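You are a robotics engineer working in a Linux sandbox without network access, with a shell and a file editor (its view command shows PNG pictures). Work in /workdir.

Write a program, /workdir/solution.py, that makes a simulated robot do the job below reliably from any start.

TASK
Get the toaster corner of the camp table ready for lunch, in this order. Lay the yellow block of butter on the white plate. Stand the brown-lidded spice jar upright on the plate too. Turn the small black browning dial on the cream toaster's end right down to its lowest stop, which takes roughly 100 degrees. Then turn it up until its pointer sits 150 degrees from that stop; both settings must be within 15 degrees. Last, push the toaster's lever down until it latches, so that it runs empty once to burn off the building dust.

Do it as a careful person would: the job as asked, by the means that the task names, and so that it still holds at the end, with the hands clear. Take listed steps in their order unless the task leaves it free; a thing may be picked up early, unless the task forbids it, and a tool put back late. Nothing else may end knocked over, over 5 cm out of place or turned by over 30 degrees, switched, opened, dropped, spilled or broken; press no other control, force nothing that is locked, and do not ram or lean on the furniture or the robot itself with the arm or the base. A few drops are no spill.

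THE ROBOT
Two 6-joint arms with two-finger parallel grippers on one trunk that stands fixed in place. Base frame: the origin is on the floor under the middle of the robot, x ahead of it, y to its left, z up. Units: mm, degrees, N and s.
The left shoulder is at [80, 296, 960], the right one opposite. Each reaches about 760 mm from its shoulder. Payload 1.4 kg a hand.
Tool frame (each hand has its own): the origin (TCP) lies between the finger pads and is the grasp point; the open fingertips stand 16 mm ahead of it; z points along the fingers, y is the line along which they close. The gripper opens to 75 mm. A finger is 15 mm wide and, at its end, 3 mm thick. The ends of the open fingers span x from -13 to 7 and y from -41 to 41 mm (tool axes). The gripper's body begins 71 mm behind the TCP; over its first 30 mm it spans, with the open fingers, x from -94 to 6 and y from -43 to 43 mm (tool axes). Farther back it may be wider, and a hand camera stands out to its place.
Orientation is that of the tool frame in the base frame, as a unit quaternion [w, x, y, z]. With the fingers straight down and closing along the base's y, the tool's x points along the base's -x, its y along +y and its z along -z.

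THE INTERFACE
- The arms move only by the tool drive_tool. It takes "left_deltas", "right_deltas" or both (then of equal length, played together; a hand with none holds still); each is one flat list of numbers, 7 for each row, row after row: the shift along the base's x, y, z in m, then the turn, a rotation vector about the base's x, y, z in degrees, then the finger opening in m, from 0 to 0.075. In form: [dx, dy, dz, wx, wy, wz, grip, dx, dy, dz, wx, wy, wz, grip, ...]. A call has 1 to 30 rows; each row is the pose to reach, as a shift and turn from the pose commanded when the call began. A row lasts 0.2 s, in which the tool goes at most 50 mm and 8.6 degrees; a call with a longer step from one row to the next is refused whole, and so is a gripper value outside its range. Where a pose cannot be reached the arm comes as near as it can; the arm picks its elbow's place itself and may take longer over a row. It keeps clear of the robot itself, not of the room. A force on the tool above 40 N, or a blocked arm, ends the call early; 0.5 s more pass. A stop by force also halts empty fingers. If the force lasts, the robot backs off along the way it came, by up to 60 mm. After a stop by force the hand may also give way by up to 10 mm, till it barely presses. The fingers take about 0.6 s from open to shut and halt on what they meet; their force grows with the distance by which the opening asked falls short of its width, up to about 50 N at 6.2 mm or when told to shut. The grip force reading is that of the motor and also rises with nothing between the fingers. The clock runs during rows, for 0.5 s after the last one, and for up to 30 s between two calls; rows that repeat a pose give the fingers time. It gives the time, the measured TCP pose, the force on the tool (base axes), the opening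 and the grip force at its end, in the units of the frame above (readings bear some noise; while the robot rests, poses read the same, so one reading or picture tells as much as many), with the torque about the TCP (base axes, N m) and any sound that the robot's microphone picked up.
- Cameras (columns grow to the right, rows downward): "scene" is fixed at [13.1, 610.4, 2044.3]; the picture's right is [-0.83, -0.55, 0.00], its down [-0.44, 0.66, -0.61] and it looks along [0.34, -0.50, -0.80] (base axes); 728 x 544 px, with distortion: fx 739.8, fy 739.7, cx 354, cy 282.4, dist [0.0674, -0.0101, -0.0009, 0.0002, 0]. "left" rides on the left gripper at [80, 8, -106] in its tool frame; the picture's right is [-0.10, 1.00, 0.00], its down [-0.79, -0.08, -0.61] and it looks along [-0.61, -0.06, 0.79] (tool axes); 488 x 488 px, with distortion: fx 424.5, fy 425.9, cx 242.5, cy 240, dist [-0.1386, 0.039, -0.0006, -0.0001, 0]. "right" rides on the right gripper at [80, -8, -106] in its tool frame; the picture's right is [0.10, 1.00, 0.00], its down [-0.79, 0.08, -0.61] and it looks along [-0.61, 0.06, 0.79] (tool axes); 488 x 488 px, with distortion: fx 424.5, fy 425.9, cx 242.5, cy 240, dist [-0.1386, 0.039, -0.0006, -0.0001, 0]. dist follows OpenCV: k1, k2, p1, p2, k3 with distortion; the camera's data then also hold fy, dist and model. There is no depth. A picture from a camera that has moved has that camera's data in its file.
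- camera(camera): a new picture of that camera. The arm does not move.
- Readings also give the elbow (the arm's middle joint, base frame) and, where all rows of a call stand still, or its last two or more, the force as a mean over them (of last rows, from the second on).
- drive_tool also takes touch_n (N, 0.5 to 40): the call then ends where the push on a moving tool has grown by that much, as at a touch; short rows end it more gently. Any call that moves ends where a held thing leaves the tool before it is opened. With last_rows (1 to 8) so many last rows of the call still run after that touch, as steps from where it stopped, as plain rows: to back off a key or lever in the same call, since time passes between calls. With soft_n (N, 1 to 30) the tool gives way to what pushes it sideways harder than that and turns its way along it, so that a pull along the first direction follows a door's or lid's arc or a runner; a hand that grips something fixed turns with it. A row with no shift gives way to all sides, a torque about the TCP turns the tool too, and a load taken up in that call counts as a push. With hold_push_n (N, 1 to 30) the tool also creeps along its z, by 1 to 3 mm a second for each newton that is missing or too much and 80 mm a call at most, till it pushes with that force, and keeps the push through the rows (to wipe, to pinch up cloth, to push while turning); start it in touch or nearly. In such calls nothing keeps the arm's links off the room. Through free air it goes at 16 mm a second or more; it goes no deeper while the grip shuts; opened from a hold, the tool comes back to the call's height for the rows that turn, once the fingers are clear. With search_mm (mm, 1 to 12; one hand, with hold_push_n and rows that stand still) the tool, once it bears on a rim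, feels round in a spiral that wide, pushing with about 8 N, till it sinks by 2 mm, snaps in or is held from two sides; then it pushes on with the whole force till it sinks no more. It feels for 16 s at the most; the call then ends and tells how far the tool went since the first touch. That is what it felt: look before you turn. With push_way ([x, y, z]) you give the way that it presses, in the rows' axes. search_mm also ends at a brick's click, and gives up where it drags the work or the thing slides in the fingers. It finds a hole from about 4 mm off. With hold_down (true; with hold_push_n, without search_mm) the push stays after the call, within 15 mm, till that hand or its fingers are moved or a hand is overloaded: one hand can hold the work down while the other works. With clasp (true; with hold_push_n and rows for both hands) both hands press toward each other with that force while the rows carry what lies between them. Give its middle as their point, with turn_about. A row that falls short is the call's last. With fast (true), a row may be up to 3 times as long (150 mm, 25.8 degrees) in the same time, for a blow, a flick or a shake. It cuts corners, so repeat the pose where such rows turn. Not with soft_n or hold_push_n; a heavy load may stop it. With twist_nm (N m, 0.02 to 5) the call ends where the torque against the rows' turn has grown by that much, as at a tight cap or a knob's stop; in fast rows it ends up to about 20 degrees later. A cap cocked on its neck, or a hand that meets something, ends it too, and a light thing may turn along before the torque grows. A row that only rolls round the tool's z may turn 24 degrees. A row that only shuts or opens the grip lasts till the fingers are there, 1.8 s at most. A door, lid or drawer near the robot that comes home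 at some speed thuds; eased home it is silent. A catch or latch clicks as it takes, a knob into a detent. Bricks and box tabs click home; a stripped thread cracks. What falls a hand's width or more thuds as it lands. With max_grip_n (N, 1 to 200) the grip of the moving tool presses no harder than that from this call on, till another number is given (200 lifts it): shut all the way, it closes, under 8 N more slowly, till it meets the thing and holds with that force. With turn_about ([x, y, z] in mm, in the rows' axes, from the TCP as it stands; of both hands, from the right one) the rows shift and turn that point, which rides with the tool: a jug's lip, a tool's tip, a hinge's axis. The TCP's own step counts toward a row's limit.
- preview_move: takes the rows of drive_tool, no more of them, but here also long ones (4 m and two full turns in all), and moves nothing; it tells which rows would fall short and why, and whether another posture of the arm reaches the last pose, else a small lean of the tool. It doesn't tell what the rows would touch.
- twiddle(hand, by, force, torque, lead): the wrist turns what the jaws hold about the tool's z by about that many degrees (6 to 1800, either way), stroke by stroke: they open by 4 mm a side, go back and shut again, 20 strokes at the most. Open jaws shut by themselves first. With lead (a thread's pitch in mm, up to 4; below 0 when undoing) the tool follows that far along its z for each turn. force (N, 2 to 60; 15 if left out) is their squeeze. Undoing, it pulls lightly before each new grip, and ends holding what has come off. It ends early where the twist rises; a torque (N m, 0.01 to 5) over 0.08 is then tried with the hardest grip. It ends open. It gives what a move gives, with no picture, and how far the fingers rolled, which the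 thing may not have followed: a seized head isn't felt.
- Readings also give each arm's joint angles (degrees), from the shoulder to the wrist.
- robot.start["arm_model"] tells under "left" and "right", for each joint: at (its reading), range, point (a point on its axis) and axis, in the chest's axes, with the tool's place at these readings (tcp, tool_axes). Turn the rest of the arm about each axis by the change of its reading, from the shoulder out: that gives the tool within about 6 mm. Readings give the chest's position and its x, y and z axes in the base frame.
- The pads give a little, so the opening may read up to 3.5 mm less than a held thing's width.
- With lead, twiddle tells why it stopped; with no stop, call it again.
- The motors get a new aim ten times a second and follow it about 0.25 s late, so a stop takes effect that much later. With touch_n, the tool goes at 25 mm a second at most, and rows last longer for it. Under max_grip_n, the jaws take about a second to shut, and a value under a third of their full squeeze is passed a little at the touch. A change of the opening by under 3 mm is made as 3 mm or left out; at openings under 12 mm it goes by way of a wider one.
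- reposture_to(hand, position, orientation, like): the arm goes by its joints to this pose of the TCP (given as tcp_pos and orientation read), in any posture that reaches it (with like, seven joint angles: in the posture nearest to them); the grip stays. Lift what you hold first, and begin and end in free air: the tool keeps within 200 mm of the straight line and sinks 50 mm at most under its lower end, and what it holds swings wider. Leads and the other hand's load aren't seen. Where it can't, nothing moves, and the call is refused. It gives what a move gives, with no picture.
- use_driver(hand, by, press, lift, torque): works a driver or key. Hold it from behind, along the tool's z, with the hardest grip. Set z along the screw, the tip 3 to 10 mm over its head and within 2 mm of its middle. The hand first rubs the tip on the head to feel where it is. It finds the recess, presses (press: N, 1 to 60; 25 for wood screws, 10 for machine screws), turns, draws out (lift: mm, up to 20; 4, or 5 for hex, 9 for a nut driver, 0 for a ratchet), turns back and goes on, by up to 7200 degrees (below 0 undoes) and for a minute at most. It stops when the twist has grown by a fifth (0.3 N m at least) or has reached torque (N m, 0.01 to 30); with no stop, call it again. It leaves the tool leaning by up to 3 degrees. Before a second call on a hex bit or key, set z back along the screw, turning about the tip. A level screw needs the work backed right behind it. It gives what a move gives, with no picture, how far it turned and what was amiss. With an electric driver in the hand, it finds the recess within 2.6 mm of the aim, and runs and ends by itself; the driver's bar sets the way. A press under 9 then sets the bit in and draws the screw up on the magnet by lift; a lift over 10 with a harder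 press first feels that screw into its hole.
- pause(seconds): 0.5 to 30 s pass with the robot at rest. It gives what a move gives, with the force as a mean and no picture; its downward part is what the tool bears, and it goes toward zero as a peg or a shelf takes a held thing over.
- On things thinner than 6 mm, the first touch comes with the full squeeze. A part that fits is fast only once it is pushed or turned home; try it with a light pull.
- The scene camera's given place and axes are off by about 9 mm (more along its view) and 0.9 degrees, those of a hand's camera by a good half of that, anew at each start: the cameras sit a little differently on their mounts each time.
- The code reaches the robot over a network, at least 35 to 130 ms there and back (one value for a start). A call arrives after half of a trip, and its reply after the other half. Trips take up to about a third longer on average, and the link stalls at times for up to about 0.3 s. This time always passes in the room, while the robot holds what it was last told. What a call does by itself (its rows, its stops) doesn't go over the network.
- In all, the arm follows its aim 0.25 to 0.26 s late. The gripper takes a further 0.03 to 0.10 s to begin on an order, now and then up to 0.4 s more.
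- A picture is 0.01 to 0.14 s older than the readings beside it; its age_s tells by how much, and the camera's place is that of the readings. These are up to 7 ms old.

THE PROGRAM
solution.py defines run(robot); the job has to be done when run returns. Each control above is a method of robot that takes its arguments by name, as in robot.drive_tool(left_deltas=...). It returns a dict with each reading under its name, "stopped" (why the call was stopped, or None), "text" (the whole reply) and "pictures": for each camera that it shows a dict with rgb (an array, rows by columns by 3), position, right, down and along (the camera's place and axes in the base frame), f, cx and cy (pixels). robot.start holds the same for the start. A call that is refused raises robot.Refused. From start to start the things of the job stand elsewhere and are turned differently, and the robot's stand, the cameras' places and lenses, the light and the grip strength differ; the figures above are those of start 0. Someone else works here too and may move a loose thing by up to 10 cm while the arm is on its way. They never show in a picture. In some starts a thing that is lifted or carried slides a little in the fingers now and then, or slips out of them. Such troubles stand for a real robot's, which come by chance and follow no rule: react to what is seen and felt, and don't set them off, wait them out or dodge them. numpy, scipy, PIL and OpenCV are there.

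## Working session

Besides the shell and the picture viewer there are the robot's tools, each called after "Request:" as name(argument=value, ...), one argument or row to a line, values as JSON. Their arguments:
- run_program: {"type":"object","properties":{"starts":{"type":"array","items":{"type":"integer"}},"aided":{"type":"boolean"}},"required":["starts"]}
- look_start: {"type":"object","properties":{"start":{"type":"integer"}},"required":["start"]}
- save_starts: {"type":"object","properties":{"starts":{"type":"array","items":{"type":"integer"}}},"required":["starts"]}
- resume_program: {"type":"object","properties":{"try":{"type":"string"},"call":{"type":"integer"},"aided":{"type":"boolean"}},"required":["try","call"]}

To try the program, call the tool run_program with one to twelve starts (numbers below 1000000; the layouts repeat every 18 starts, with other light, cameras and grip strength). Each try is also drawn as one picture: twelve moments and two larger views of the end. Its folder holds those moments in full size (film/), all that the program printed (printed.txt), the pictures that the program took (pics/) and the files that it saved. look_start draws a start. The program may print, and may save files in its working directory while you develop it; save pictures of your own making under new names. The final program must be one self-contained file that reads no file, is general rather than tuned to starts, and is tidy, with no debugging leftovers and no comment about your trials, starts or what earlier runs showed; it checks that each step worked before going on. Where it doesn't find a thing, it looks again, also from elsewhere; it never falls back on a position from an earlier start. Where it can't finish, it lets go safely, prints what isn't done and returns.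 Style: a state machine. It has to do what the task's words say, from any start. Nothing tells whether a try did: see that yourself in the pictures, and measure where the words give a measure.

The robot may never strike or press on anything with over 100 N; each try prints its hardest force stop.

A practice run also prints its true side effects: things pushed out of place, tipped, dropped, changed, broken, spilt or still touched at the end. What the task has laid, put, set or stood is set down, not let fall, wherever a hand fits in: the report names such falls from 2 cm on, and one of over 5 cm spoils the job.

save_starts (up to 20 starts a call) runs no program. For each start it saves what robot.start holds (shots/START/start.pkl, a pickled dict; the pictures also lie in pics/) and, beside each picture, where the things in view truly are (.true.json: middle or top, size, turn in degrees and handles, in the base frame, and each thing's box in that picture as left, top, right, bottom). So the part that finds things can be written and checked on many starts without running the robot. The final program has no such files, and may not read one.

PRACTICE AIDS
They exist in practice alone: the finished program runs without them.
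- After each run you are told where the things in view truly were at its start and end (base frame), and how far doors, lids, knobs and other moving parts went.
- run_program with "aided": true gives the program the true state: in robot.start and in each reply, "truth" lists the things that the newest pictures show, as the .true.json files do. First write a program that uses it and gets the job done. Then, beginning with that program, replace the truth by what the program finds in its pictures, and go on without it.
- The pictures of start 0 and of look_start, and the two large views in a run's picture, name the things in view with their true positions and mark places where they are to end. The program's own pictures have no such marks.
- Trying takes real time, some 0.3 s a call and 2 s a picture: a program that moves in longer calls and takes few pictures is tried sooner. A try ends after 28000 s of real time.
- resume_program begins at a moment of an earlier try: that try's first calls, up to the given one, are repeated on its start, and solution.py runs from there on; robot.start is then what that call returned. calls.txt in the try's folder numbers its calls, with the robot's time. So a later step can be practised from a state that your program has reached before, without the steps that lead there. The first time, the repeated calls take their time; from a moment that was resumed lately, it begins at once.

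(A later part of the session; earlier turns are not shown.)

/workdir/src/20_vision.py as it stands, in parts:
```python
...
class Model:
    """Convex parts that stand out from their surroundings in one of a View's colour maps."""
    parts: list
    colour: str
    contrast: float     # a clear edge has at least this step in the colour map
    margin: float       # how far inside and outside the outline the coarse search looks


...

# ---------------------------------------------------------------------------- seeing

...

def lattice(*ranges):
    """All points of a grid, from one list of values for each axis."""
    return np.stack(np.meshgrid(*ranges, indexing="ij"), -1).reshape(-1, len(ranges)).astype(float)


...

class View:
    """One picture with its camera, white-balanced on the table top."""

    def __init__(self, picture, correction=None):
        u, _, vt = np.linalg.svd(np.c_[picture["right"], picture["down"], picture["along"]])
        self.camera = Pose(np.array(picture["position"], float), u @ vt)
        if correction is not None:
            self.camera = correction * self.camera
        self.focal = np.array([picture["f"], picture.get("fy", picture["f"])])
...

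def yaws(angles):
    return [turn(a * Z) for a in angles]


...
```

View /workdir/dev/v.png

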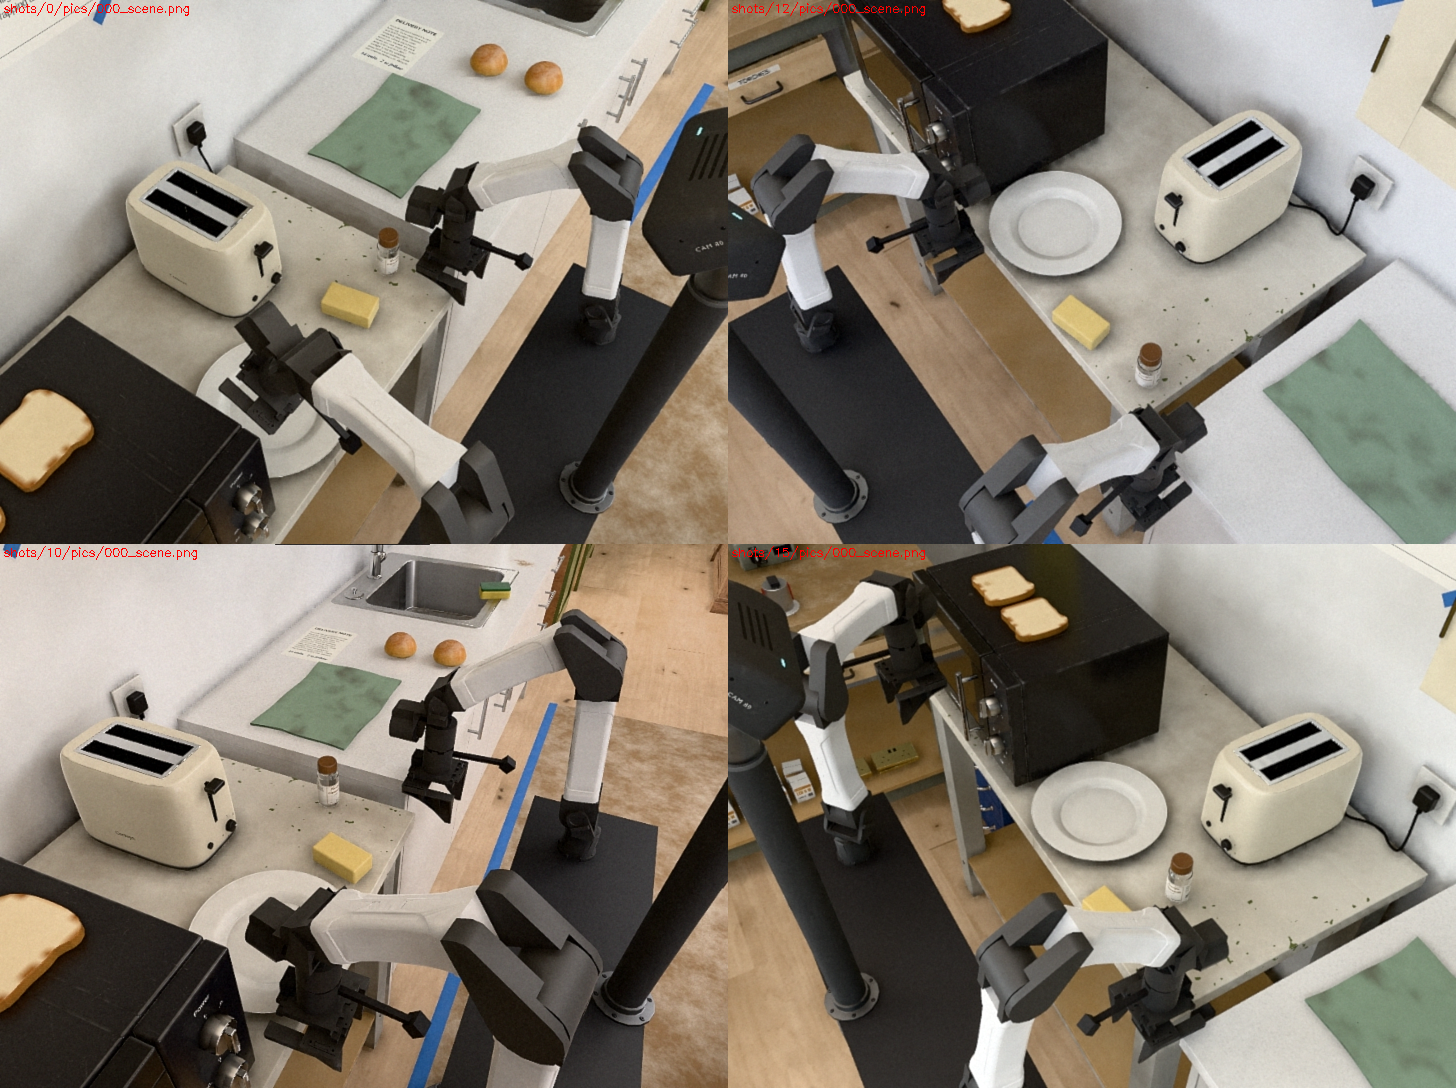

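```bash
cd /workdir; cat > src/10_head.py <<'E'
"""Gets the toaster corner ready: butter and spice jar onto the plate, dial set, lever latched.

The scene camera tells roughly where things are. The hand cameras, calibrated on their own
fingertips, guide the last stretch of each move. Units are mm and degrees, in the base frame.
"""
from dataclasses import dataclass, field, replace
from enum import Enum, auto
from functools import cached_property
from itertools import product

import cv2
import numpy as np
from scipy.spatial.transform import Rotation

# ---------------------------------------------------------------------------- geometry

X, Y, Z = np.eye(3)
norm = np.linalg.norm


def turn(vector):
    """The rotation matrix of a rotation vector in degrees; also of a stack of them."""
    vector = np.array(vector, float)
    matrices = Rotation.from_rotvec(vector.reshape(-1, 3), degrees=True).as_matrix()
    return matrices.reshape(vector.shape + (3,))


def turn_vector(matrix):
    return Rotation.from_matrix(np.array(matrix)).as_rotvec(degrees=True)


def about(axis, angle):
    return turn(np.multiply.outer(angle, axis))


def wrap(angle, period=360.0):
    return (angle + period / 2) % period - period / 2


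def bearing(vector):
    return np.degrees(np.arctan2(vector[..., 1], vector[..., 0]))


def lattice(*ranges):
    """All points of a grid, from one list of values for each axis."""
    return np.stack(np.meshgrid(*ranges, indexing="ij"), -1).reshape(-1, len(ranges)).astype(float)


def span(reach, step):
    return np.arange(-(reach // step), reach // step + 1) * step


class Pose:
    """A rigid frame, or a stack of them."""

    def __init__(self, p=(0, 0, 0), R=np.eye(3)):
        shape = np.broadcast_shapes(np.shape(p)[:-1], np.shape(R)[:-2])
        self.p, self.R = p + np.zeros(shape + (3,)), R + np.zeros(shape + (3, 3))

    def __call__(self, points):
        return np.asarray(points) @ self.R.swapaxes(-1, -2) + self.p[..., None, :]

    def __mul__(self, other):
        return Pose((self.R @ other.p[..., None])[..., 0] + self.p, self.R @ other.R)

    def __getitem__(self, index):
        return Pose(self.p[index], self.R[index])

    def inverse(self):
        return Pose(R=self.R.swapaxes(-1, -2)) * Pose(-self.p)

    def shifted(self, shift):
        return Pose(self.p + shift, self.R)

    def backed(self, distance):
        """Drawn back along its own z."""
        return self.shifted(-distance * self.R[..., 2])

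    def nudged(self, step):
        """Shifted by step[:3] and turned about its own origin by step[3:]."""
        return Pose(self.p + step[..., :3], turn(step[..., 3:]) @ self.R)

    def step_to(self, other):
        return np.concatenate([other.p - self.p, turn_vector(other.R @ self.R.swapaxes(-1, -2))], -1)

    @property
    def yaw(self):
        return bearing(self.R[..., 0])


def line(*poses, pace=15.0):
    """Poses along straight legs through the given ones, about pace mm or pace / 5 degrees apart."""
    legs = []
    for start, end in zip(poses, poses[1:]):
        step = start.step_to(end)
        count = int(max(norm(step[:3]), 5 * norm(step[3:])) / pace) + 1
        legs.append(start.nudged(np.linspace(step / count, step, count)))
    return Pose(np.vstack([leg.p for leg in legs]), np.vstack([leg.R for leg in legs]))


def pointing(heading, pitch):
    """The hand's orientation with the fingers pitched down from level and closing sideways."""
    return about(Z, heading) @ about(Y, np.add(pitch, 90.0))


def box(low, high, bevel=0.0):
    """The corners of a box, with its edges bevelled."""
    low, high = np.array(low, float), np.array(high, float)
    insets = bevel * (1 - np.eye(3)) if bevel else [np.zeros(3)]
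    return np.array([c for d in insets for c in product(*zip(low + d, high - d))])


def drum(axis, rings, centre=(0, 0, 0), count=28):
    """Points on a round body about a coordinate axis; rings are (place on the axis, radius)."""
    a = np.arange(count) * 2 * np.pi / count
    points = np.vstack([np.c_[np.full(count, h), r * np.cos(a), r * np.sin(a)] for h, r in rings])
    return np.roll(points, axis, axis=1) + centre


@dataclass(frozen=True)
class Solid:
    """A box from low to high; with two coordinates, a ring about z from (radius, z) to (radius, z)."""
    low: tuple
    high: tuple

    def distance(self, points):
        if len(self.low) == 2:
            points = np.stack([np.hypot(points[..., 0], points[..., 1]), points[..., 2]], -1)
        gaps = np.maximum(self.low - points, points - self.high)
        return norm(np.maximum(gaps, 0), axis=-1) + np.minimum(gaps.max(-1), 0)


# ---------------------------------------------------------------------------- the things

@dataclass(frozen=True, eq=False)
class Model:
    """Convex parts that stand out from their surroundings in one of a View's colour maps."""
    parts: list
    colour: str
    contrast: float     # a clear edge has at least this step in the colour map
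    margin: float       # how far inside and outside the outline the coarse search looks


@dataclass(frozen=True, eq=False)
class Thing:
    """Its frame has z up and its origin on the table: under its middle, or under the toaster's dial."""
    name: str
    model: Model
    solids: list
    yaws: tuple = (0,)          # the turns that look different
    grips: Pose = None          # the ways to hold it
    width: float = 0.0          # between the fingers
    squeeze: float = 0.0        # N
    skin: np.ndarray = None     # points on its surface that must clear other things


TABLE_Z = 880.0
WORK_LOW, WORK_HIGH = (280.0, -340.0), (780.0, 340.0)
WELL_HEIGHT, WELL_RADIUS = 9.0, 75.0
DIAL = Pose((0, 0, 38))
DIAL_DEPTH = 10.3
LEVER_KNOB = Solid((-27.3, 13.5, 152.4), (-5.0, 46.5, 162.0))
LEVER_TRAVEL = 76.0

PANEL_PARTS = [drum(0, [(-DIAL_DEPTH, 10.2), (1 - DIAL_DEPTH, 11.2), (0, 11.5)], DIAL.p),
               drum(0, [(-3.7, 5.6), (-3, 6.3), (0, 6.3)], DIAL.p + 60 * Y),
               box((-1.1, 26.5, 72.3), (-1, 33.5, 150))]
LEVER_PART = box(LEVER_KNOB.low, LEVER_KNOB.high, bevel=1.8)
SLOT_PARTS = [box((52, y, 189.9), (218, y + 31, 190)) for y in (-13, 42)]
TOASTER_END = Model(PANEL_PARTS + [LEVER_PART], "dark", 0.3, 3.0)
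PANEL = Model(PANEL_PARTS, "dark", 0.3, 3.0)
LEVER = Model([LEVER_PART], "dark", 0.3, 3.0)

TABLE = Solid((-300, -1000, -400), (600, 1000, 0))
CASE = Solid((0, -55, 0), (270, 115, 190))
MICROWAVE = Solid((-278, 350, 0), (200, 900, 290))
MICROWAVE_CONTROLS = Solid((-315, 380, 0), (-270, 900, 270))
COUNTER = Solid((-330, -1500, -400), (600, -290, 35))


def grips_at(places, headings, pitches):
    place, heading, pitch = lattice(range(len(places)), headings, pitches).T
    return Pose(np.array(places, float)[place.astype(int)], pointing(heading, pitch))


TOASTER = Thing("toaster", Model(SLOT_PARTS + [LEVER_PART], "dark", 0.3, 5.0),
                [TABLE, CASE, LEVER_KNOB, MICROWAVE, MICROWAVE_CONTROLS, COUNTER], yaws=(-6, 0, 6))
PLATE = Thing("plate", Model([drum(2, [(23, 134), (25, 134)], count=72)], "bright", 0.06, 6.0),
              [Solid((-100, 0), (100, WELL_HEIGHT)), Solid((88, 0), (135, 25))])
BUTTER = Thing("butter", Model([box((-50, -27.5, 0), (50, 27.5, 36), bevel=2.2)], "yellow", 0.12, 5.0),
               [Solid((-50, -27.5, 0), (50, 27.5, 36))], yaws=tuple(range(0, 180, 10)),
               grips=grips_at([(0, 0, 24)], (0, 180), range(40, 91, 5)), width=55.0, squeeze=5.0,
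               skin=lattice(span(50, 25), span(27.5, 27.5), (0, 36)))
JAR = Thing("jar", Model([drum(2, [(85.5, 18.6), (101, 18.6), (102.5, 17.2)])], "brown", 0.12, 4.0),
            [Solid((-21.5, 0), (21.5, 103))],
            grips=grips_at([(0, 0, 66)], range(0, 360, 15), range(30, 91, 10)), width=43.0, squeeze=15.0,
            skin=drum(2, [(0, 21.5), (30, 21.5)], count=10))

# Points of a finger in the tool frame, as (x, distance from the pad's face, z).
FINGERTIP = [(7, 0, 16), (7, 2.8, 16), (-4.1, 0, 16), (-4.1, 2.8, 16), (5.6, 0, -6), (5.6, 8, -6), (-22.3, 0, -6)]
FINGER_ROOT = [(6, 0, -3), (6, 8, -3), (-21, 0, -3), (-97, 0, -49), (-97, 0, -86), (7, 0, -86), (7, 30, -62)]


def finger_pair(points, opening):
    return [(np.array(points, float) + opening / 2 * Y) * [1, side, 1] for side in (1, -1)]


E
cat > src/30_arm.py <<'E'

# ---------------------------------------------------------------------------- the arms

SIDES = {"right": 1.0, "left": -1.0}
JOINT_RANGES = np.array([[-148, 173], [-88, 118], [2, 175], [-88, 88], [2, 178], [-110, 110]])
UPPER_ARM, FOREARM, FOREARM_BEND, WRIST_LINK = 264.0, 252.2, 13.76, 74.0
WRIST_TO_TCP = Pose((44, 0, 166.3))
JOINT_PLAY = np.array([0.2, 0.6, 0.6, 0.45, 0.3, 0.25])     # how far friction lets a joint trail its aim
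PARKED = np.array([-45, -25, 120, 70, 90, 0.0])
WIDE = 75.0
ROOM_ENOUGH = 25.0

# The hand as spheres in the tool frame: x, y, z, radius.
HAND = np.vstack([np.c_[lattice((-80, -44, -8), span(30, 30), [-74]), np.full(9, 15)],
                  np.c_[lattice([-44], [0], (-110, -140, -170, -195)), np.full(4, 31)],
                  [(80, 0, -106, 24), (50, 0, -110, 12), (20, 0, -114, 12)]])
FINGER_SKIN = [(7, 1.5, 16), (-4, 1.5, 16), (6, 0, -6), (6, 8, -6), (-22, 0, -6), (6, 0, -32), (6, 16, -32),
               (-42, 0, -28), (-70, 0, -43), (-97, 0, -49), (6, 26, -62)]
FINGER_WEIGHT = 2.5     # the fingers are placed this much more exactly than the rest of the arm


def links(side, joints):
    """The frames of the elbow, the forearm's end, the wrist centre and the TCP."""
    q1, q2, q3, q4, q5, q6 = np.moveaxis(joints, -1, 0)
    shoulder = Pose((60, -300 * side, 960), about(Z, side * q1)) * Pose(20 * X, about(Y, q2 - 90))
    elbow = shoulder * Pose(UPPER_ARM * X, about(Y, q3 - FOREARM_BEND))
    forearm = elbow * Pose(FOREARM * X, about(Y, q4 + FOREARM_BEND))
    wrist = forearm * Pose(WRIST_LINK * X)
    hand = wrist * Pose(R=pointing(side * (90 - q5), 0) @ about(Z, side * q6))
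    return elbow, forearm, wrist, hand * WRIST_TO_TCP


def forward(side, joints):
    return links(side, joints)[-1]


def solve(side, tcp):
    """The joint angles for TCP poses, and how much reach is to spare (below zero: out of reach)."""
    wrist = (tcp * WRIST_TO_TCP.inverse()).p - (60, -300 * side, 960)
    heading = bearing(wrist)
    R = about(Z, -heading) @ tcp.R
    pitch = np.arctan2(-R[..., 2, 2], R[..., 0, 2])
    swing = np.degrees(np.arcsin(np.clip(R[..., 1, 2], -1, 1)))
    roll = bearing((about(Y, -90.0) @ about(Z, -swing) @ about(Y, -np.degrees(pitch)) @ R)[..., 0])
    out = np.hypot(wrist[..., 0], wrist[..., 1]) - 20 - WRIST_LINK * np.cos(pitch)
    down = -wrist[..., 2] - WRIST_LINK * np.sin(pitch)
    stretch = np.hypot(out, down)
    bend = np.arccos(np.clip((stretch ** 2 - UPPER_ARM ** 2 - FOREARM ** 2) / (2 * UPPER_ARM * FOREARM), -1, 1))
    lift = np.arctan2(down, out) - np.arctan2(FOREARM * np.sin(bend), UPPER_ARM + FOREARM * np.cos(bend))
    lift, bend, pitch = np.degrees([lift, bend, pitch])
    joints = np.stack([side * heading, lift + 90, bend + FOREARM_BEND, pitch - lift - bend - FOREARM_BEND,
                       90 - side * swing, side * roll], -1)
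    to_stops = np.minimum(joints - JOINT_RANGES[:, 0], JOINT_RANGES[:, 1] - joints).min(-1)
    return joints, np.minimum(UPPER_ARM + FOREARM - stretch, 3 * to_stops)


def spheres(side, joints):
    """The arm and hand without the fingers, as centres and radii."""
    elbow, forearm, wrist, tcp = links(side, joints)
    centres = [elbow(lattice(np.linspace(0, FOREARM, 7), [0], [0])), forearm([40 * X]),
               wrist([0 * Z, 35 * Z, 70 * Z]), tcp(HAND[:, :3])]
    return np.concatenate(centres, -2), np.r_[np.full(7, 42), np.full(4, 34), HAND[:, 3]]


def distance_to(world, points):
    """From each point to the nearest solid of the things in the world, a dict of their poses."""
    nearest = np.full(points.shape[:-1], np.inf)
    for thing, pose in world.items():
        local = (points - pose.p) @ pose.R
        for solid in thing.solids:
            nearest = np.minimum(nearest, solid.distance(local))
    return nearest


class Trouble(Exception):
    """A step went wrong; the state machine decides how to go on."""


class Arm:
    """One arm. Its methods take true poses; error is what the cameras found the readings to be off by."""

    def __init__(self, robot, name):
        self.robot, self.name, self.side = robot, name, SIDES[name]
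        self.error = np.zeros(6)
        self.opening = WIDE
        self.slack = np.zeros(6)        # where each joint's aim stands within its play
        self._take(robot.start)
        self.aim = self.joints

    def _take(self, reply):
        self.reply = reply
        w, x, y, z = reply[f"{self.name}_orientation"]
        self.read = Pose(reply[f"{self.name}_tcp_pos"], Rotation.from_quat([x, y, z, w]).as_matrix())
        self.joints = solve(self.side, self.read)[0]

    @property
    def pose(self):
        return self.read.nudged(self.error)

    @property
    def gap(self):
        return self.reply[f"{self.name}_opening"]

    def solve(self, poses):
        return solve(self.side, poses.nudged(-self.error))

    def room(self, joints, world, opening=WIDE):
        """The clearance of the arm from the world at these joint angles."""
        centres, radii = spheres(self.side, joints)
        fingers = forward(self.side, joints).nudged(self.error)(np.vstack(finger_pair(FINGER_SKIN, opening)))
        return np.minimum((distance_to(world, centres + self.error[:3]) - radii).min(-1),
                          FINGER_WEIGHT * distance_to(world, fingers).min(-1))

    def rate(self, poses, world, opening=WIDE):
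        """For a stack of poses, the lesser of the reach to spare and the clearance."""
        joints, rating = self.solve(poses)
        within = rating > 0
        if within.any():
            rating[within] = np.minimum(rating[within], self.room(joints[within], world, opening))
        return np.minimum(rating, ROOM_ENOUGH)

    def follow(self, path, unload=0.0, **options):
        """Drives the joints along a path, leading each by its play. Unload takes that much strain off."""
        path = np.atleast_2d(path)
        strain = self.aim - self.joints - self.slack
        slacks, slack = [], self.slack
        for step in np.diff(path, axis=0, prepend=[self.joints]):
            slack = np.clip(slack + 6 * step, -JOINT_PLAY, JOINT_PLAY)
            slacks.append(slack)
        aims = path + slacks + strain - unload * np.linspace(0, 1, len(path) + 1)[1:, None]
        for first in range(0, len(path), 30):
            rows = forward(self.side, self.aim).step_to(forward(self.side, aims[first:first + 30]))
            rows = np.c_[rows[:, :3] / 1000, rows[:, 3:], np.full(len(rows), self.opening / 1000)]
            self._take(self.robot.drive_tool(**{f"{self.name}_deltas": rows.ravel().tolist()}, **options))
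            if self.reply["stopped"]:
                self.aim, self.slack = self.joints, np.zeros(6)
                raise Trouble(f"the {self.name} arm was stopped: {self.reply['stopped']}")
            self.aim, self.slack = aims[first + len(rows) - 1], slacks[first + len(rows) - 1]

    def glide(self, *poses, pace=15.0, **options):
        """Moves the hand along straight legs."""
        joints, spare = self.solve(line(self.pose, *poses, pace=pace))
        if spare[-1] < 0:
            raise Trouble(f"the {self.name} arm cannot reach there")
        self.follow(joints, **options)

    def settle(self, pose, within=2.0, tries=4, **options):
        """Goes to a pose and corrects until the readings agree with it."""
        for _ in range(tries):
            off = self.pose.step_to(pose)
            if norm(off[:3]) < within and norm(off[3:]) < within:
                return
            self.glide(pose, **options)

    def joint_line(self, *stops):
        legs = [np.linspace(a, b, int(abs(b - a).sum() / 4.5) + 2)[1:] for a, b in zip(stops, stops[1:])]
        return np.vstack(legs)

    def travel(self, goal, world):
        """Takes the empty hand to these joint angles by a way that keeps clear of the world."""
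        ends = np.array([self.joints, goal])
        needed = min(self.room(ends, world, self.opening).min() - 2, ROOM_ENOUGH)
        for vias in [[]] + [[via] for via in sorted(self.waypoints(ends), key=lambda v: abs(ends - v).sum())]:
            path = self.joint_line(self.joints, *vias, goal)
            if self.room(path, world, self.opening).min() >= needed:
                return self.follow(path)
        raise Trouble(f"the {self.name} arm finds no clear way")

    def waypoints(self, ends):
        """Postures nearer to the shoulder or higher than the ends of a way and its middle."""
        found = []
        for joints in (*ends, ends.mean(0), PARKED):
            out, up = lattice((0, -50, -110, -180), (0, 50, 110)).T
            tcp = forward(self.side, joints)
            vias, spare = solve(self.side, tcp.shifted(np.c_[out, 0 * out, up] @ about(Z, self.side * joints[0]).T))
            found.extend(vias[spare > 10])
        return found

E
cat > dev/common.py <<'E'
import sys,pickle,json,time,glob
exec(''.join(open(f).read() for f in sorted(glob.glob('/workdir/src/*.py')) if f.split('/')[-1][:2]<=__import__('os').environ.get('UPTO','99')))
np.set_printoptions(precision=1,suppress=True,linewidth=220)
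class Fake:
    def __init__(s,n): s.start=pickle.load(open(f'/workdir/shots/{n}/start.pkl','rb'))
    class Refused(Exception): pass
def true_world(s):
    T={t['name']:t for t in json.load(open(f'/workdir/shots/{s}/pics/000_scene.true.json'))['things']}
    f=lambda c,y=0: Pose((c[0],c[1],880),about(Z,float(y)))
    return {TOASTER:f(np.array(T['toaster lever']['handles'][0])+[14.3,-30,0]),PLATE:f(T['dinner plate']['centre']),BUTTER:f(T['butter']['centre'],T['butter']['yaw']),JAR:f(T['lid']['centre'])}
E
python3 - <<'E'
s=open('/workdir/src/20_vision.py').read()
s=s[s.index('# ---------------------------------------------------------------------------- seeing'):]
s=s[:s.index('def lattice(')]+s[s.index('class View:'):s.index('def yaws(')]
open('/workdir/src/20_vision.py','w').write(s)
E
cat > dev/t_park.py <<'E'
exec(open('/workdir/dev/common.py').read())
for s in range(18):
    r=Fake(s)
    for h in SIDES:
        a=Arm(r,h); q=np.delete(r.start[h+'_joint angles'],2)
        assert abs(a.joints-q).max()<.4,(a.joints,q)
        assert norm(forward(a.side,a.joints).step_to(a.read))<1e-3
cams=[Fake(s).start['pictures']['scene']['position'] for s in range(18)]; W=[true_world(s) for s in range(18)]
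for P in [(-45,-25,120,70,90,0),(-60,-25,120,70,90,0),(-80,-25,130,60,90,0),(0,-40,130,70,90,0),(20,-40,130,70,90,0),(-30,-40,135,65,90,0),(-45,-40,135,60,90,0),(-60,-40,135,60,90,0),(30,-10,130,50,90,0)]:
    P=np.array(P,float); occ=[]; worst=[]
    for s in range(18):
        pts=W[s][TOASTER](lattice(np.arange(-290,0,20),np.arange(-280,340,20),[0,100])); c=cams[s]; d=pts-c; d/=norm(d,axis=1,keepdims=True); o=np.zeros(len(pts),bool)
        for h,sd in SIDES.items():
            C,R=spheres(sd,P); v=C-c; o|=(np.sqrt(np.maximum((v**2).sum(1)-(d@v.T)**2,0))<R+5).any(1)
            a=Arm(Fake(s),h); rm=a.room(a.joint_line(a.joints,P),W[s]); r0=a.room(a.joints,W[s]); worst.append((round(min(rm.min()-min(r0,25),0)),s,h,round(r0)))
        occ.append(o.mean()*100)
    print(P,forward(1,P).p,solve(1,forward(1,P))[1].round(),np.round(occ).astype(int),sorted(worst)[:3])
E
python3 dev/t_park.py
```

```text
[-45. -25. 120.  70.  90.   0.] [ 185.4 -425.4  994.2] 54.0 [0 0 0 0 0 0 0 0 0 0 0 0 0 0 0 0 0 0] [(-171, 0, 'left', 41), (-96, 14, 'left', 26), (-78, 1, 'left', 31)]
[-60. -25. 120.  70.  90.   0.] [ 148.7 -453.6  994.2] 54.0 [0 0 0 0 0 0 0 0 0 0 0 0 0 0 0 0 0 0] [(-168, 0, 'left', 41), (-99, 14, 'left', 26), (-81, 1, 'left', 31)]
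[-80. -25. 130.  60.  90.   0.] [  91.3 -477.5  950.3] 84.0 [0 0 0 0 0 0 0 0 0 0 0 0 0 0 0 0 0 0] [(-189, 0, 'left', 41), (-108, 14, 'left', 26), (-80, 10, 'left', 31)]
[  0. -40. 130.  70.  90.   0.] [ 196.1 -300.   981.4] 54.0 [2 0 0 0 0 0 0 0 0 0 0 0 0 0 2 1 0 0] [(-25, 0, 'left', 41), (-1, 5, 'left', -32), (0, 0, 'right', 26)]
[ 20. -40. 130.  70.  90.   0.] [ 187.9 -253.4  981.4] 54.0 [1 0 0 0 0 0 0 0 0 0 0 0 0 0 1 0 0 0] [(-4, 5, 'left', -32), (-4, 15, 'left', 19), (-2, 9, 'left', -33)]
[-30. -40. 135.  65.  90.   0.] [ 181.6 -370.2  959.8] 69.0 [0 0 0 0 0 0 0 0 0 0 0 0 0 0 0 0 0 0] [(-131, 0, 'left', 41), (-58, 14, 'left', 26), (-45, 1, 'left', 31)]
[-45. -40. 135.  60.  90.   0.] [ 174.  -414.   964.3] 84.0 [0 0 0 0 0 0 0 0 0 0 0 0 0 0 0 0 0 0] [(-160, 0, 'left', 41), (-80, 14, 'left', 26), (-62, 1, 'left', 31)]
[-60. -40. 135.  60.  90.   0.] [ 140.6 -439.6  964.3] 84.0 [0 0 0 0 0 0 0 0 0 0 0 0 0 0 0 0 0 0] [(-157, 0, 'left', 41), (-92, 14, 'left', 26), (-71, 1, 'left', 31)]
[ 30. -10. 130.  50.  90.   0.] [ 245.9 -192.7  905.2] 114.0 [11  4  0  0  0  1  2  0  0  3  4  0  0  1 12  4  0  0] [(-73, 15, 'left', 19), (-71, 16, 'left', 16), (-26, 14, 'right', 179)]
```

```bash
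cd /workdir; cat > dev/t_park.py <<'E'
exec(open('/workdir/dev/common.py').read())
W=[true_world(s) for s in range(18)]
for P in [(0,-36,126,70,90,0),(-10,-36,126,72,90,0),(0,-40,128,76,90,0)]:
    P=np.array(P,float); worst=[]
    for s in range(18):
        for h,sd in SIDES.items():
            a=Arm(Fake(s),h); path=a.joint_line(a.joints,np.r_[a.joints[0],P[1:]],P); rm=a.room(path,W[s]); r0=a.room(a.joints,W[s]); worst.append((round(min(rm.min()-min(r0,40),0)),s,h[0],round(r0),round(rm[-1])))
            if P[0]==0 and P[1]==-36 and s in(0,1,5,9,14,15): print(s,h,a.joints,a.read.p,rm[::3].round())
    print(P,forward(1,P).p,sorted(worst)[:5])
E
python3 dev/t_park.py
```

```text
0 right [ 11.5   7.7 118.6  53.3  89.8  11. ] [ 299.9 -242.2  884.4] [ 36.  71.  80. 107. 130. 148. 158.]
0 left [11.  -2.1 94.9 57.1 88.8 11.3] [ 392.2  223.  1042. ] [40. 35. 30. 27. 27. 37. 51. 45.]
1 right [ -0.3   8.  118.4  53.7  90.5  -0.2] [ 304.9 -302.7  884.3] [ 21.  70. 100. 126. 152. 175.]
1 left [ 11.    7.6 118.8  53.5  89.7  11. ] [298.6 244.3 884.2] [32. 36. 46. 57. 67. 80. 85.]
5 right [-36.2   1.3  90.7  87.6  90.5 -35.9] [ 236.5 -463.  1034.9] [179. 179. 179. 179. 178. 176. 174. 171. 168. 165. 161. 162. 148.]
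5 left [ 0.3 -9.6 73.7 87.  89.8  0.4] [ 307.7  297.8 1149.4] [-34. -19.   2.  11.  -3. -23.   8.  21.]
9 right [-36.3   1.4  90.8  87.6  90.4 -35.9] [ 236.7 -462.9 1034.4] [179. 179. 179. 179. 177. 176. 174. 171. 168. 165. 161. 162. 161.]
9 left [ 0.2 -9.5 73.7 87.1 89.8  0.3] [ 307.5  298.2 1149.1] [-34. -19.   1.  11.  -4. -23.   8.  21.]
14 right [-36.3   1.4  90.7  87.6  89.7 -35.9] [ 238.2 -461.7 1034.4] [179. 180. 180. 179. 178. 176. 174. 171. 168. 165. 160. 157. 157.]
14 left [ 0.3  4.9 87.4 87.7 90.3 -0.1] [ 305.6  299.7 1032.8] [26. 26. 26. 28. 36. 47. 60. 67.]
15 right [  0.    7.8 118.2  53.3  89.7  -0.3] [ 308.3 -299.2  885.1] [ 54.  80. 107. 133. 157. 180.]
15 left [-36.2   1.4  90.8  87.6  90.1 -35.9] [ 237.2  462.1 1034.3] [21. 29. 37. 46. 54. 62. 70. 79. 87. 94. 85. 71. 65.]
[  0. -36. 126.  70.  90.   0.] [ 210.6 -300.   992.7] [(-14, 0, 'l', 41, 30), (-2, 5, 'l', -32, 21), (-1, 9, 'l', -33, 21), (0, 0, 'r', 26, 158), (0, 1, 'l', 31, 76)]
[-10. -36. 126.  72.  90.   0.] [ 200.  -324.7  991.4] [(-15, 0, 'l', 41, 25), (-1, 5, 'l', -32, 23), (0, 0, 'r', 26, 158), (0, 1, 'l', 31, 68), (0, 1, 'r', -6, 174)]
[  0. -40. 128.  76.  90.   0.] [ 177.  -300.   987.6] [(-15, 0, 'l', 41, 50), (0, 0, 'r', 26, 159), (0, 1, 'l', 31, 91), (0, 1, 'r', -6, 180), (0, 2, 'l', 26, 118)]
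```

```bash
cd /workdir; python3 - <<'E'
exec(open('/workdir/dev/common.py').read())
for t in json.load(open('shots/15/pics/000_scene.true.json'))['things']:
    if 'micro' in t['name']: print(t)
print(true_world(15)[TOASTER].p)
P=np.array((0,-40,128,76,90,0.))
for s in (0,5,9,14):
    a=Arm(Fake(s),'left'); path=a.joint_line(a.joints,np.r_[a.joints[0],P[1:]],P); print(s,a.room(path,true_world(s)).round())
E
```

```text
{'name': 'microwave door', 'centre': [408.0, 556.0, 1021.0], 'handles': [[356.0, 411.0, 1021.0]], 'moves': 'turns', 'axis': [0.0, 0.0, -1.0], 'pivot': [394.0, 728.0, 1015.0], 'now': 0.0, 'shut_open': [0.0, 100.0], 'box': [184, 25, 266, 211]}
{'name': 'microwave power dial', 'centre': [380.0, 327.0, 1074.0], 'handles': [[380.0, 327.0, 1074.0]], 'moves': 'turns', 'axis': [1.0, 0.0, 0.0], 'pivot': [394.0, 327.0, 1074.0], 'now': 180.0, 'shut_open': [0.0, 180.0], 'box': [252, 150, 272, 174]}
{'name': 'microwave timer dial', 'centre': [380.0, 327.0, 977.0], 'handles': [[380.0, 327.0, 977.0]], 'moves': 'turns', 'axis': [1.0, 0.0, 0.0], 'pivot': [394.0, 327.0, 977.0], 'now': 0.0, 'shut_open': [0.0, 300.0], 'box': [256, 189, 276, 211]}
{'name': 'microwave turntable', 'centre': [573.0, 548.0, 928.0], 'moves': 'turns', 'axis': [0.0, 0.0, 1.0], 'pivot': [573.0, 548.0, 920.0], 'now': 0.0, 'shut_open': [0.0, 90.0]}
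[666.3 -80.  880. ]
0 [40. 38. 37. 35. 33. 31. 30. 29. 28. 26. 25. 26. 29. 33. 38. 43. 49. 51. 53. 57. 60. 65. 70. 63. 57. 50.]
5 [-30. -15.  -7.  -2.  12.  16.  18.  30.  24.  11.  14.   5.  -8.   5.  17.  22.  27.  32.  37.  37.  34.  33.  33.]
9 [-29. -15.  -8.  -1.  13.  16.  19.  30.  24.  11.  14.   4.  -7.   6.  17.  22.  27.  32.  37.  37.  34.  33.  33.]
14 [26. 26. 26. 26. 26. 26. 27. 28. 31. 34. 38. 43. 48. 53. 56. 60. 64. 68. 72. 76. 79. 83. 82.]
```

```bash
cd /workdir; python3 - <<'E'
s=open('src/10_head.py').read()
s=s.replace("Solid((-278, 350, 0), (200, 900, 290))","Solid((-275, 350, 0), (200, 900, 278))").replace("Solid((-315, 380, 0), (-270, 900, 270))","Solid((-320, 385, 50), (-270, 900, 230))")
open('src/10_head.py','w').write(s)
s=open('src/30_arm.py').read()
s=s.replace("[-45, -25, 120, 70, 90, 0.0]","[0, -40, 128, 76, 90, 0.0]")
open('src/30_arm.py','w').write(s)
E
cat > src/40_plan.py <<'E'

# ---------------------------------------------------------------------------- planning

HOVER = 75.0            # how far back from a grip the hand stops to look
CARRY_HEIGHT = 43.0     # of a carried thing's foot above the table
ROOM_LEAST = 6.0
BUTTER_OFFSET = 28.0    # from the middle of the plate, to leave room for the jar


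def without(world, thing):
    return {other: pose for other, pose in world.items() if other is not thing}


@dataclass
class Transfer:
    """Which arm takes a thing where, with what grip (the hand's pose in the thing's frame)."""
    arm: Arm
    thing: Thing
    grip: Pose
    goal: Pose
    rating: float


def lifted(pose, height=CARRY_HEIGHT):
    return pose.shifted((TABLE_Z + height - pose.p[..., 2:]) * Z)


def carry_way(arm, world, thing, grip, start, goal):
    """The best way for a held thing from start to above its goal, as its rating and its stops."""
    rest = without(world, thing)
    across = np.cross(Z, goal.p - start.p) / max(norm(goal.p - start.p), 1.0)
    best = -np.inf, None
    for height, aside in product((CARRY_HEIGHT, 70.0, 130.0), (0, 45, -45, 90, -90, 140, -140)):
        first, last = lifted(start, height), lifted(goal, height)
        step = first.step_to(last)
        stops = [first, first.nudged(step / 2).shifted(aside * across), last, lifted(goal)]
        way = line(*stops[:3], pace=25.0)
        rating = min(arm.rate(way * grip, rest, thing.width).min(), 1.5 * distance_to(rest, way(thing.skin)).min())
        rating -= 0.02 * abs(aside) + 0.2 * (height - CARRY_HEIGHT)
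        if rating > best[0]:
            best = rating, stops
        if best[0] > ROOM_ENOUGH - 6:
            break
    return best


def plan_transfer(arms, world, thing, goals, merits):
    """The transfer to one of the goals that leaves the most room, or None; merits rank the goals."""
    start, rest, options = world[thing], without(world, thing), []
    for arm in arms:
        picks = start * thing.grips
        pick = np.minimum(arm.rate(picks, world), arm.rate(picks.backed(HOVER), world))
        usable = np.argsort(-pick)[:min(60, (pick > ROOM_LEAST).sum())]
        places = goals[None] * thing.grips[usable, None]
        place = np.minimum(arm.rate(places, rest), arm.rate(places.backed(HOVER), rest))
        rating = np.minimum(pick[usable, None], place)
        bonus = 0.2 * place + merits - 0.03 * abs(wrap(goals.yaw - start.yaw)) - 3 * picks.R[usable, 2, 2, None]
        options += [(rating[g, k], bonus[g, k], arm, thing.grips[usable[g]], goals[k])
                    for g, k in np.argwhere(rating > ROOM_LEAST)]
    best, best_score = None, -np.inf
    for rating, bonus, arm, grip, goal in sorted(options, key=lambda o: -o[0] - o[1])[:12]:
        if rating + bonus > best_score:
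            rating = min(rating, carry_way(arm, world, thing, grip, start, goal)[0] + 4)
            if rating > 0 and rating + bonus > best_score:
                best, best_score = Transfer(arm, thing, grip, goal, rating), rating + bonus
    return best


def plate_goals(world, thing):
    """Poses for a thing in the plate's well, and their merits."""
    well = world[PLATE].p + WELL_HEIGHT * Z
    if thing is BUTTER:
        yaw, side = lattice(range(0, 360, 10), (-1, 1)).T
        turns = about(Z, yaw)
        away = side[:, None] * turns[..., 1]
        to_jar = world[JAR].p - well
        return Pose(well + BUTTER_OFFSET * away, turns), -4 * away @ to_jar / max(norm(to_jar), 1.0)
    spots = well + lattice(span(56, 4), span(56, 4), [0])
    free = np.minimum(distance_to({BUTTER: world[BUTTER]}, spots + 15 * Z), WELL_RADIUS - norm(spots - well, axis=1))
    spot, yaw = lattice(np.argsort(-free)[:1], range(0, 360, 15)).T
    return Pose(spots[spot.astype(int)], about(Z, yaw)), np.zeros(len(yaw))

E
cat > dev/t_plan.py <<'E'
exec(open('/workdir/dev/common.py').read())
def desc(t,w):
    if t is None: return 'NONE'
    a=w[t.thing]*t.grip; b=t.goal*t.grip; z=a.R[:,2]
    r,st=carry_way(t.arm,w,t.thing,t.grip,w[t.thing],t.goal)
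    return f"{t.arm.name:5s} r{t.rating:4.0f} pitch{np.degrees(np.arcsin(-z[2])):3.0f} head{bearing(a.R[:,1])-90:5.0f}->{bearing(b.R[:,1])-90:5.0f} sp{t.arm.solve(a)[1]:4.0f},{t.arm.solve(b)[1]:4.0f} at{(t.goal.p-w[PLATE].p)[:2]} way{r:3.0f} h{st[0].p[2]-880:.0f} as{norm(st[1].p-(st[0].p+st[2].p)/2):.0f}"
if __name__=='__main__':
  for s in range(18):
    w=true_world(s); arms=[Arm(Fake(s),h) for h in SIDES]; t0=time.time()
    t=plan_transfer(arms,w,BUTTER,*plate_goals(w,BUTTER)); o=desc(t,w)
    w[BUTTER]=t.goal if t else w[PLATE].shifted([0,28,9])
    t=plan_transfer(arms,w,JAR,*plate_goals(w,JAR)); print(s,o,'|',desc(t,w),round(time.time()-t0,1))
E
python3 dev/t_plan.py
```

```text
0 left  r  14 pitch 50 head   11->   10 sp  27, 176 at[-4.9 27.6] way 25 h43 as0 | right r  23 pitch 30 head   30->   90 sp 127,  40 at[  8. -36.] way 24 h43 as0 0.1
1 NONE | right r  22 pitch 30 head   75->   75 sp 114,  53 at[  0. -36.] way 24 h43 as0 0.1
2 NONE | left  r  19 pitch 40 head  -30->  -30 sp  51, 169 at[  0. -36.] way 24 h43 as0 0.0
3 NONE | left  r  19 pitch 40 head  -30->  -30 sp  32, 126 at[  0. -36.] way 24 h43 as0 0.0
4 left  r  17 pitch 55 head  -13->  -10 sp  84, 131 at[ 4.9 27.6] way 25 h43 as0 | right r  24 pitch 30 head   75->   75 sp  86,  41 at[ -8. -36.] way 24 h43 as0 0.1
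5 left  r  17 pitch 55 head  -56->  -30 sp  49, 145 at[14.  24.2] way 25 h43 as0 | right r  24 pitch 30 head   30->   60 sp  90, 136 at[-20. -32.] way 25 h43 as0 0.1
6 right r  13 pitch 55 head   67->   50 sp  98,  22 at[-21.4  18. ] way  9 h43 as0 | right r  19 pitch 40 head   15->   15 sp 176,  47 at[ 28. -24.] way 24 h43 as0 0.2
7 NONE | right r  16 pitch 40 head   30->   30 sp  99,  25 at[  0. -36.] way 12 h43 as0 0.6
8 left  r  17 pitch 55 head   27->   20 sp  34, 140 at[-9.6 26.3] way 25 h43 as0 | left  r  19 pitch 40 head    0->    0 sp  21, 157 at[ 20. -32.] way 19 h43 as0 0.1
9 right r  14 pitch 50 head   36->   30 sp 121,  25 at[-14.   24.2] way 12 h43 as0 | right r  19 pitch 40 head   75->   75 sp 109,  50 at[ 20. -32.] way 25 h43 as0 0.3
10 left  r  17 pitch 55 head  -14->  -10 sp  66, 155 at[ 4.9 27.6] way 25 h43 as0 | right r  24 pitch 30 head   30->   75 sp 182,  93 at[ -8. -36.] way 24 h43 as0 0.1
11 NONE | right r  22 pitch 30 head   30->   75 sp 119,  59 at[  0. -36.] way 23 h43 as0 0.1
12 left  r  17 pitch 55 head  -78->  -20 sp  81,  85 at[ 9.6 26.3] way 25 h43 as0 | left  r  24 pitch 30 head  -15->   45 sp  50,  96 at[-20. -32.] way 24 h43 as0 0.1
13 left  r  17 pitch 55 head  -58->  -10 sp 102, 125 at[ 4.9 27.6] way 25 h43 as0 | left  r  19 pitch 40 head    0->    0 sp  29, 164 at[ -8. -36.] way 24 h43 as0 0.3
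14 left  r  17 pitch 55 head  -13->  -10 sp  97, 162 at[ 4.9 27.6] way 25 h43 as0 | right r  24 pitch 30 head   75->   75 sp 120,  69 at[ -8. -36.] way 24 h43 as0 0.1
15 left  r  17 pitch 55 head  -81->  -20 sp  67, 116 at[ 9.6 26.3] way 25 h43 as0 | right r  24 pitch 30 head   60->   60 sp 138,  98 at[-20. -32.] way 24 h43 as0 0.1
16 NONE | right r  23 pitch 30 head   60->   90 sp 115,  40 at[  0. -36.] way 23 h43 as0 0.0
17 NONE | left  r  19 pitch 40 head  -30->  -30 sp  91, 169 at[  0. -36.] way 24 h43 as0 0.1
```

```bash
cd /workdir; cat > dev/t_but.py <<'E'
exec(open('/workdir/dev/common.py').read())
for s in (1,2,3,7,11,16,17,0,6,9):
    w=true_world(s); print('==',s,w[BUTTER].p[:2],round(w[BUTTER].yaw),'jar',w[JAR].p[:2],'plate',w[PLATE].p[:2],'toaster',w[TOASTER].p[:2])
    goals,_=plate_goals(w,BUTTER)
    for h in SIDES:
        a=Arm(Fake(s),h)
        for lean in (0,15,30):
            L=lattice((-15,0,15),(0,180),range(35,121,5),(-lean,lean))
            G=Pose(np.c_[L[:,0],0*L[:,0],0*L[:,0]+24],about(X,L[:,3])@pointing(L[:,1],L[:,2]))
            P=w[BUTTER]*G; q,sp=a.solve(P); rm=a.room(q,w); sp2=a.solve(P.backed(HOVER))[1]; r=np.minimum(np.minimum(sp,sp2),rm); k=r.argmax()
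            pl=goals[None]*G[:,None]; pr=np.minimum(a.rate(pl,without(w,BUTTER)),a.rate(pl.backed(HOVER),without(w,BUTTER))).max(1); t=np.minimum(r,pr); j=t.argmax()
            print(f'  {h:5s} lean{lean:2d} pick {L[k]} spare {sp[k]:.0f}/{sp2[k]:.0f} room {rm[k]:.0f} | both {L[j]} {t[j]:.0f} (pick {r[j]:.0f} place {pr[j]:.0f})')
E
python3 dev/t_but.py
```

```text
== 1 [546. -80.] -129 jar [ 443. -101.] plate [498. 170.] toaster [666.3 -30. ]
  right lean 0 pick [-15. 180.  45.   0.] spare 87/104 room 18 | both [  0. 180.  45.   0.] 2 (pick 14 place 2)
  right lean15 pick [-15. 180.  40. -15.] spare 83/96 room -3 | both [-15. 180.  40. -15.] -3 (pick -3 place -0)
  right lean30 pick [-15. 180.  35. -30.] spare 84/94 room -21 | both [-15. 180.  35. -30.] -21 (pick -21 place -0)
  left  lean 0 pick [-15.   0. 100.   0.] spare -108/-134 room -57 | both [-15.   0. 100.   0.] -134 (pick -134 place 16)
  left  lean15 pick [-15.   0.  90.  15.] spare -47/-56 room -41 | both [-15.   0.  90.  15.] -56 (pick -56 place -3)
  left  lean30 pick [  0. 180.  90.  30.] spare 13/23 room -23 | both [  0. 180.  90.  30.] -23 (pick -23 place -1)
== 2 [453. -17.] -126 jar [ 451. -152.] plate [510. 230.] toaster [666.3  20. ]
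  right lean 0 pick [ 15. 180.  45.   0.] spare 165/178 room 18 | both [  0. 180.  35.   0.] -5 (pick -5 place -0)
  right lean15 pick [-15. 180.  40. -15.] spare 143/160 room -3 | both [  0. 180.  40.  15.] -3 (pick -3 place -2)
  right lean30 pick [  0. 180.  35. -30.] spare 136/120 room -21 | both [  0. 180.  35. -30.] -21 (pick -21 place -1)
  left  lean 0 pick [15.  0. 85.  0.] spare -26/-48 room 9 | both [15.  0. 85.  0.] -48 (pick -48 place -7)
  left  lean15 pick [ 15. 180. 120.  15.] spare 49/31 room -4 | both [ 15. 180. 120.  15.] -4 (pick -4 place -3)
  left  lean30 pick [15.  0. 40. 30.] spare 26/-14 room -23 | both [15.  0. 40. 30.] -23 (pick -23 place -10)
== 3 [570.  25.] 102 jar [ 482. -154.] plate [560. 230.] toaster [716.3  20. ]
  right lean 0 pick [15.  0. 35.  0.] spare -41/-56 room -29 | both [15.  0. 35.  0.] -56 (pick -56 place -47)
  right lean15 pick [-15.   0.  40. -15.] spare 8/3 room -3 | both [-15.   0.  35. -15.] -5 (pick -5 place -5)
  right lean30 pick [-15.   0.  35. -30.] spare 61/69 room -21 | both [-15.   0.  35. -30.] -21 (pick -21 place -7)
  left  lean 0 pick [ 15. 180.  50.   0.] spare 12/9 room 12 | both [ 15. 180.  50.   0.] 9 (pick 9 place 16)
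  left  lean15 pick [ 15. 180.  40. -15.] spare 82/98 room -3 | both [ 15. 180.  40. -15.] -3 (pick -3 place -3)
  left  lean30 pick [ 15. 180.  35. -30.] spare 132/150 room -21 | both [ 15. 180.  35. -30.] -21 (pick -21 place -8)
== 7 [ 557. -110.] 168 jar [ 596. -247.] plate [568. 109.] toaster [716.3 -80. ]
  right lean 0 pick [ 15. 180.  45.   0.] spare 102/112 room 18 | both [ 15. 180.  45.   0.] 6 (pick 18 place 6)
  right lean15 pick [-15. 180.  40. -15.] spare 129/158 room -3 | both [-15. 180.  40. -15.] -3 (pick -3 place -1)
  right lean30 pick [-15. 180.  35. -30.] spare 171/157 room -21 | both [-15. 180.  35. -30.] -21 (pick -21 place -1)
  left  lean 0 pick [ 15. 180.  40.   0.] spare 23/50 room 7 | both [ 15. 180.  45.   0.] 5 (pick 5 place 6)
  left  lean15 pick [  0. 180.  40.  15.] spare 36/74 room -3 | both [ 15. 180.  40.  15.] -3 (pick -3 place -3)
  left  lean30 pick [ 15. 180.  35.  30.] spare 87/138 room -21 | both [ 15. 180.  35.  30.] -21 (pick -21 place -8)
== 11 [ 538. -125.] -29 jar [ 438. -139.] plate [495. 162.] toaster [666.3  20. ]
  right lean 0 pick [15.  0. 45.  0.] spare 78/76 room 18 | both [ 0.  0. 45.  0.] 2 (pick 9 place 2)
  right lean15 pick [  0.   0.  40. -15.] spare 55/40 room -3 | both [ 15.   0.  40. -15.] -3 (pick -3 place -0)
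  right lean30 pick [-15.   0.  35. -30.] spare 34/-2 room -21 | both [-15.   0.  35. -30.] -21 (pick -21 place -4)
  left  lean 0 pick [ 0.  0. 45.  0.] spare 11/39 room 9 | both [ 0.  0. 45.  0.] 2 (pick 9 place 2)
  left  lean15 pick [ 15.   0.  40. -15.] spare 28/69 room -3 | both [-15.   0.  45. -15.] -5 (pick -5 place -5)
  left  lean30 pick [ 15.   0.  35. -30.] spare 57/108 room -21 | both [ 15.   0.  35. -30.] -21 (pick -21 place -20)
== 16 [487. -97.] 95 jar [ 537. -207.] plate [500. 123.] toaster [666.3 -80. ]
  right lean 0 pick [-15.   0.  40.   0.] spare 71/28 room 7 | both [-15.   0.  45.   0.] 6 (pick 6 place 6)
  right lean15 pick [-15.   0.  40. -15.] spare 91/56 room -3 | both [-15.   0.  40. -15.] -3 (pick -3 place -3)
  right lean30 pick [ 15.   0.  35. -30.] spare 101/65 room -21 | both [ 15.   0.  35. -30.] -21 (pick -21 place -0)
  left  lean 0 pick [ 15. 180.  55.   0.] spare 8/7 room 16 | both [ 15. 180.  55.   0.] 7 (pick 7 place 17)
  left  lean15 pick [ 15. 180.  45. -15.] spare 78/98 room -6 | both [ 15. 180.  45. -15.] -6 (pick -6 place -5)
  left  lean30 pick [ 15. 180.  35. -30.] spare 139/173 room -21 | both [ 15. 180.  35. -30.] -21 (pick -21 place -8)
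== 17 [542.  11.] -139 jar [ 426. -117.] plate [510. 230.] toaster [666.3  20. ]
  right lean 0 pick [-15. 180.  55.   0.] spare 20/34 room 17 | both [  0. 180.  35.   0.] -5 (pick -5 place -0)
  right lean15 pick [-15. 180.  40. -15.] spare 75/106 room -3 | both [  0. 180.  40. -15.] -3 (pick -3 place -2)
  right lean30 pick [ 15. 180.  35. -30.] spare 117/150 room -21 | both [ 15. 180.  35. -30.] -21 (pick -21 place -5)
  left  lean 0 pick [-15. 180.  35.   0.] spare -10/-30 room -8 | both [-15. 180.  35.   0.] -30 (pick -30 place -21)
  left  lean15 pick [  0. 180.  40.  15.] spare 40/31 room -3 | both [ 15.   0. 120.  15.] -4 (pick -4 place -4)
  left  lean30 pick [-15. 180.  35.  30.] spare 93/69 room -21 | both [-15. 180.  35.  30.] -21 (pick -21 place -20)
== 0 [467. -68.] -169 jar [ 463. -194.] plate [460. 180.] toaster [616.3 -30. ]
  right lean 0 pick [-15. 180.  45.   0.] spare 154/169 room 18 | both [ 15. 180.  50.   0.] 16 (pick 18 place 16)
  right lean15 pick [-15. 180.  40.  15.] spare 157/162 room -3 | both [-15. 180.  40.  15.] -3 (pick -3 place -1)
  right lean30 pick [  0. 180.  35.  30.] spare 134/117 room -21 | both [  0. 180.  35.  30.] -21 (pick -21 place -17)
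  left  lean 0 pick [-15. 180.  45.   0.] spare 34/31 room 18 | both [ 15. 180.  50.   0.] 16 (pick 18 place 16)
  left  lean15 pick [-15. 180.  40.  15.] spare 91/105 room -3 | both [ 15. 180.  40.  15.] -3 (pick -3 place -3)
  left  lean30 pick [  0. 180.  35.  30.] spare 149/141 room -21 | both [  0. 180.  35.  30.] -21 (pick -21 place -20)
== 6 [ 493. -107.] 67 jar [ 518. -208.] plate [473. 115.] toaster [666.3 -30. ]
  right lean 0 pick [15.  0. 45.  0.] spare 120/120 room 18 | both [ 0.  0. 55.  0.] 17 (pick 17 place 17)
  right lean15 pick [  0.   0.  40. -15.] spare 180/167 room -3 | both [-15.   0.  40. -15.] -4 (pick -4 place -3)
  right lean30 pick [-15.   0.  35. -30.] spare 137/115 room -21 | both [-15.   0.  35. -30.] -21 (pick -21 place -8)
  left  lean 0 pick [-15. 180.  35.   0.] spare -32/-48 room -35 | both [-15. 180.  35.   0.] -48 (pick -48 place -21)
  left  lean15 pick [  0.   0. 110. -15.] spare 5/1 room -5 | both [  0.   0. 110. -15.] -5 (pick -5 place -5)
  left  lean30 pick [ 15. 180.  40. -30.] spare 70/76 room -23 | both [ 15. 180.  40. -30.] -23 (pick -23 place -4)
== 9 [ 366. -152.] 36 jar [ 482. -211.] plate [460. 130.] toaster [616.3 -80. ]
  right lean 0 pick [-15.   0.  35.   0.] spare 67/67 room 23 | both [-15.   0.  55.   0.] 17 (pick 17 place 17)
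  right lean15 pick [ 0.  0. 35. 15.] spare 82/81 room -1 | both [15.  0. 40. 15.] -3 (pick -3 place -1)
  right lean30 pick [-15.   0.  35.  30.] spare 80/88 room -21 | both [-15.   0.  35.  30.] -21 (pick -21 place -8)
  left  lean 0 pick [-15.   0. 105.   0.] spare -40/-68 room -41 | both [-15.   0. 105.   0.] -68 (pick -68 place 19)
  left  lean15 pick [  0. 180.  90. -15.] spare 17/4 room -4 | both [  0. 180.  90. -15.] -4 (pick -4 place -4)
  left  lean30 pick [-15. 180.  40. -30.] spare 25/-11 room -23 | both [-15. 180.  40. -30.] -23 (pick -23 place -10)
```

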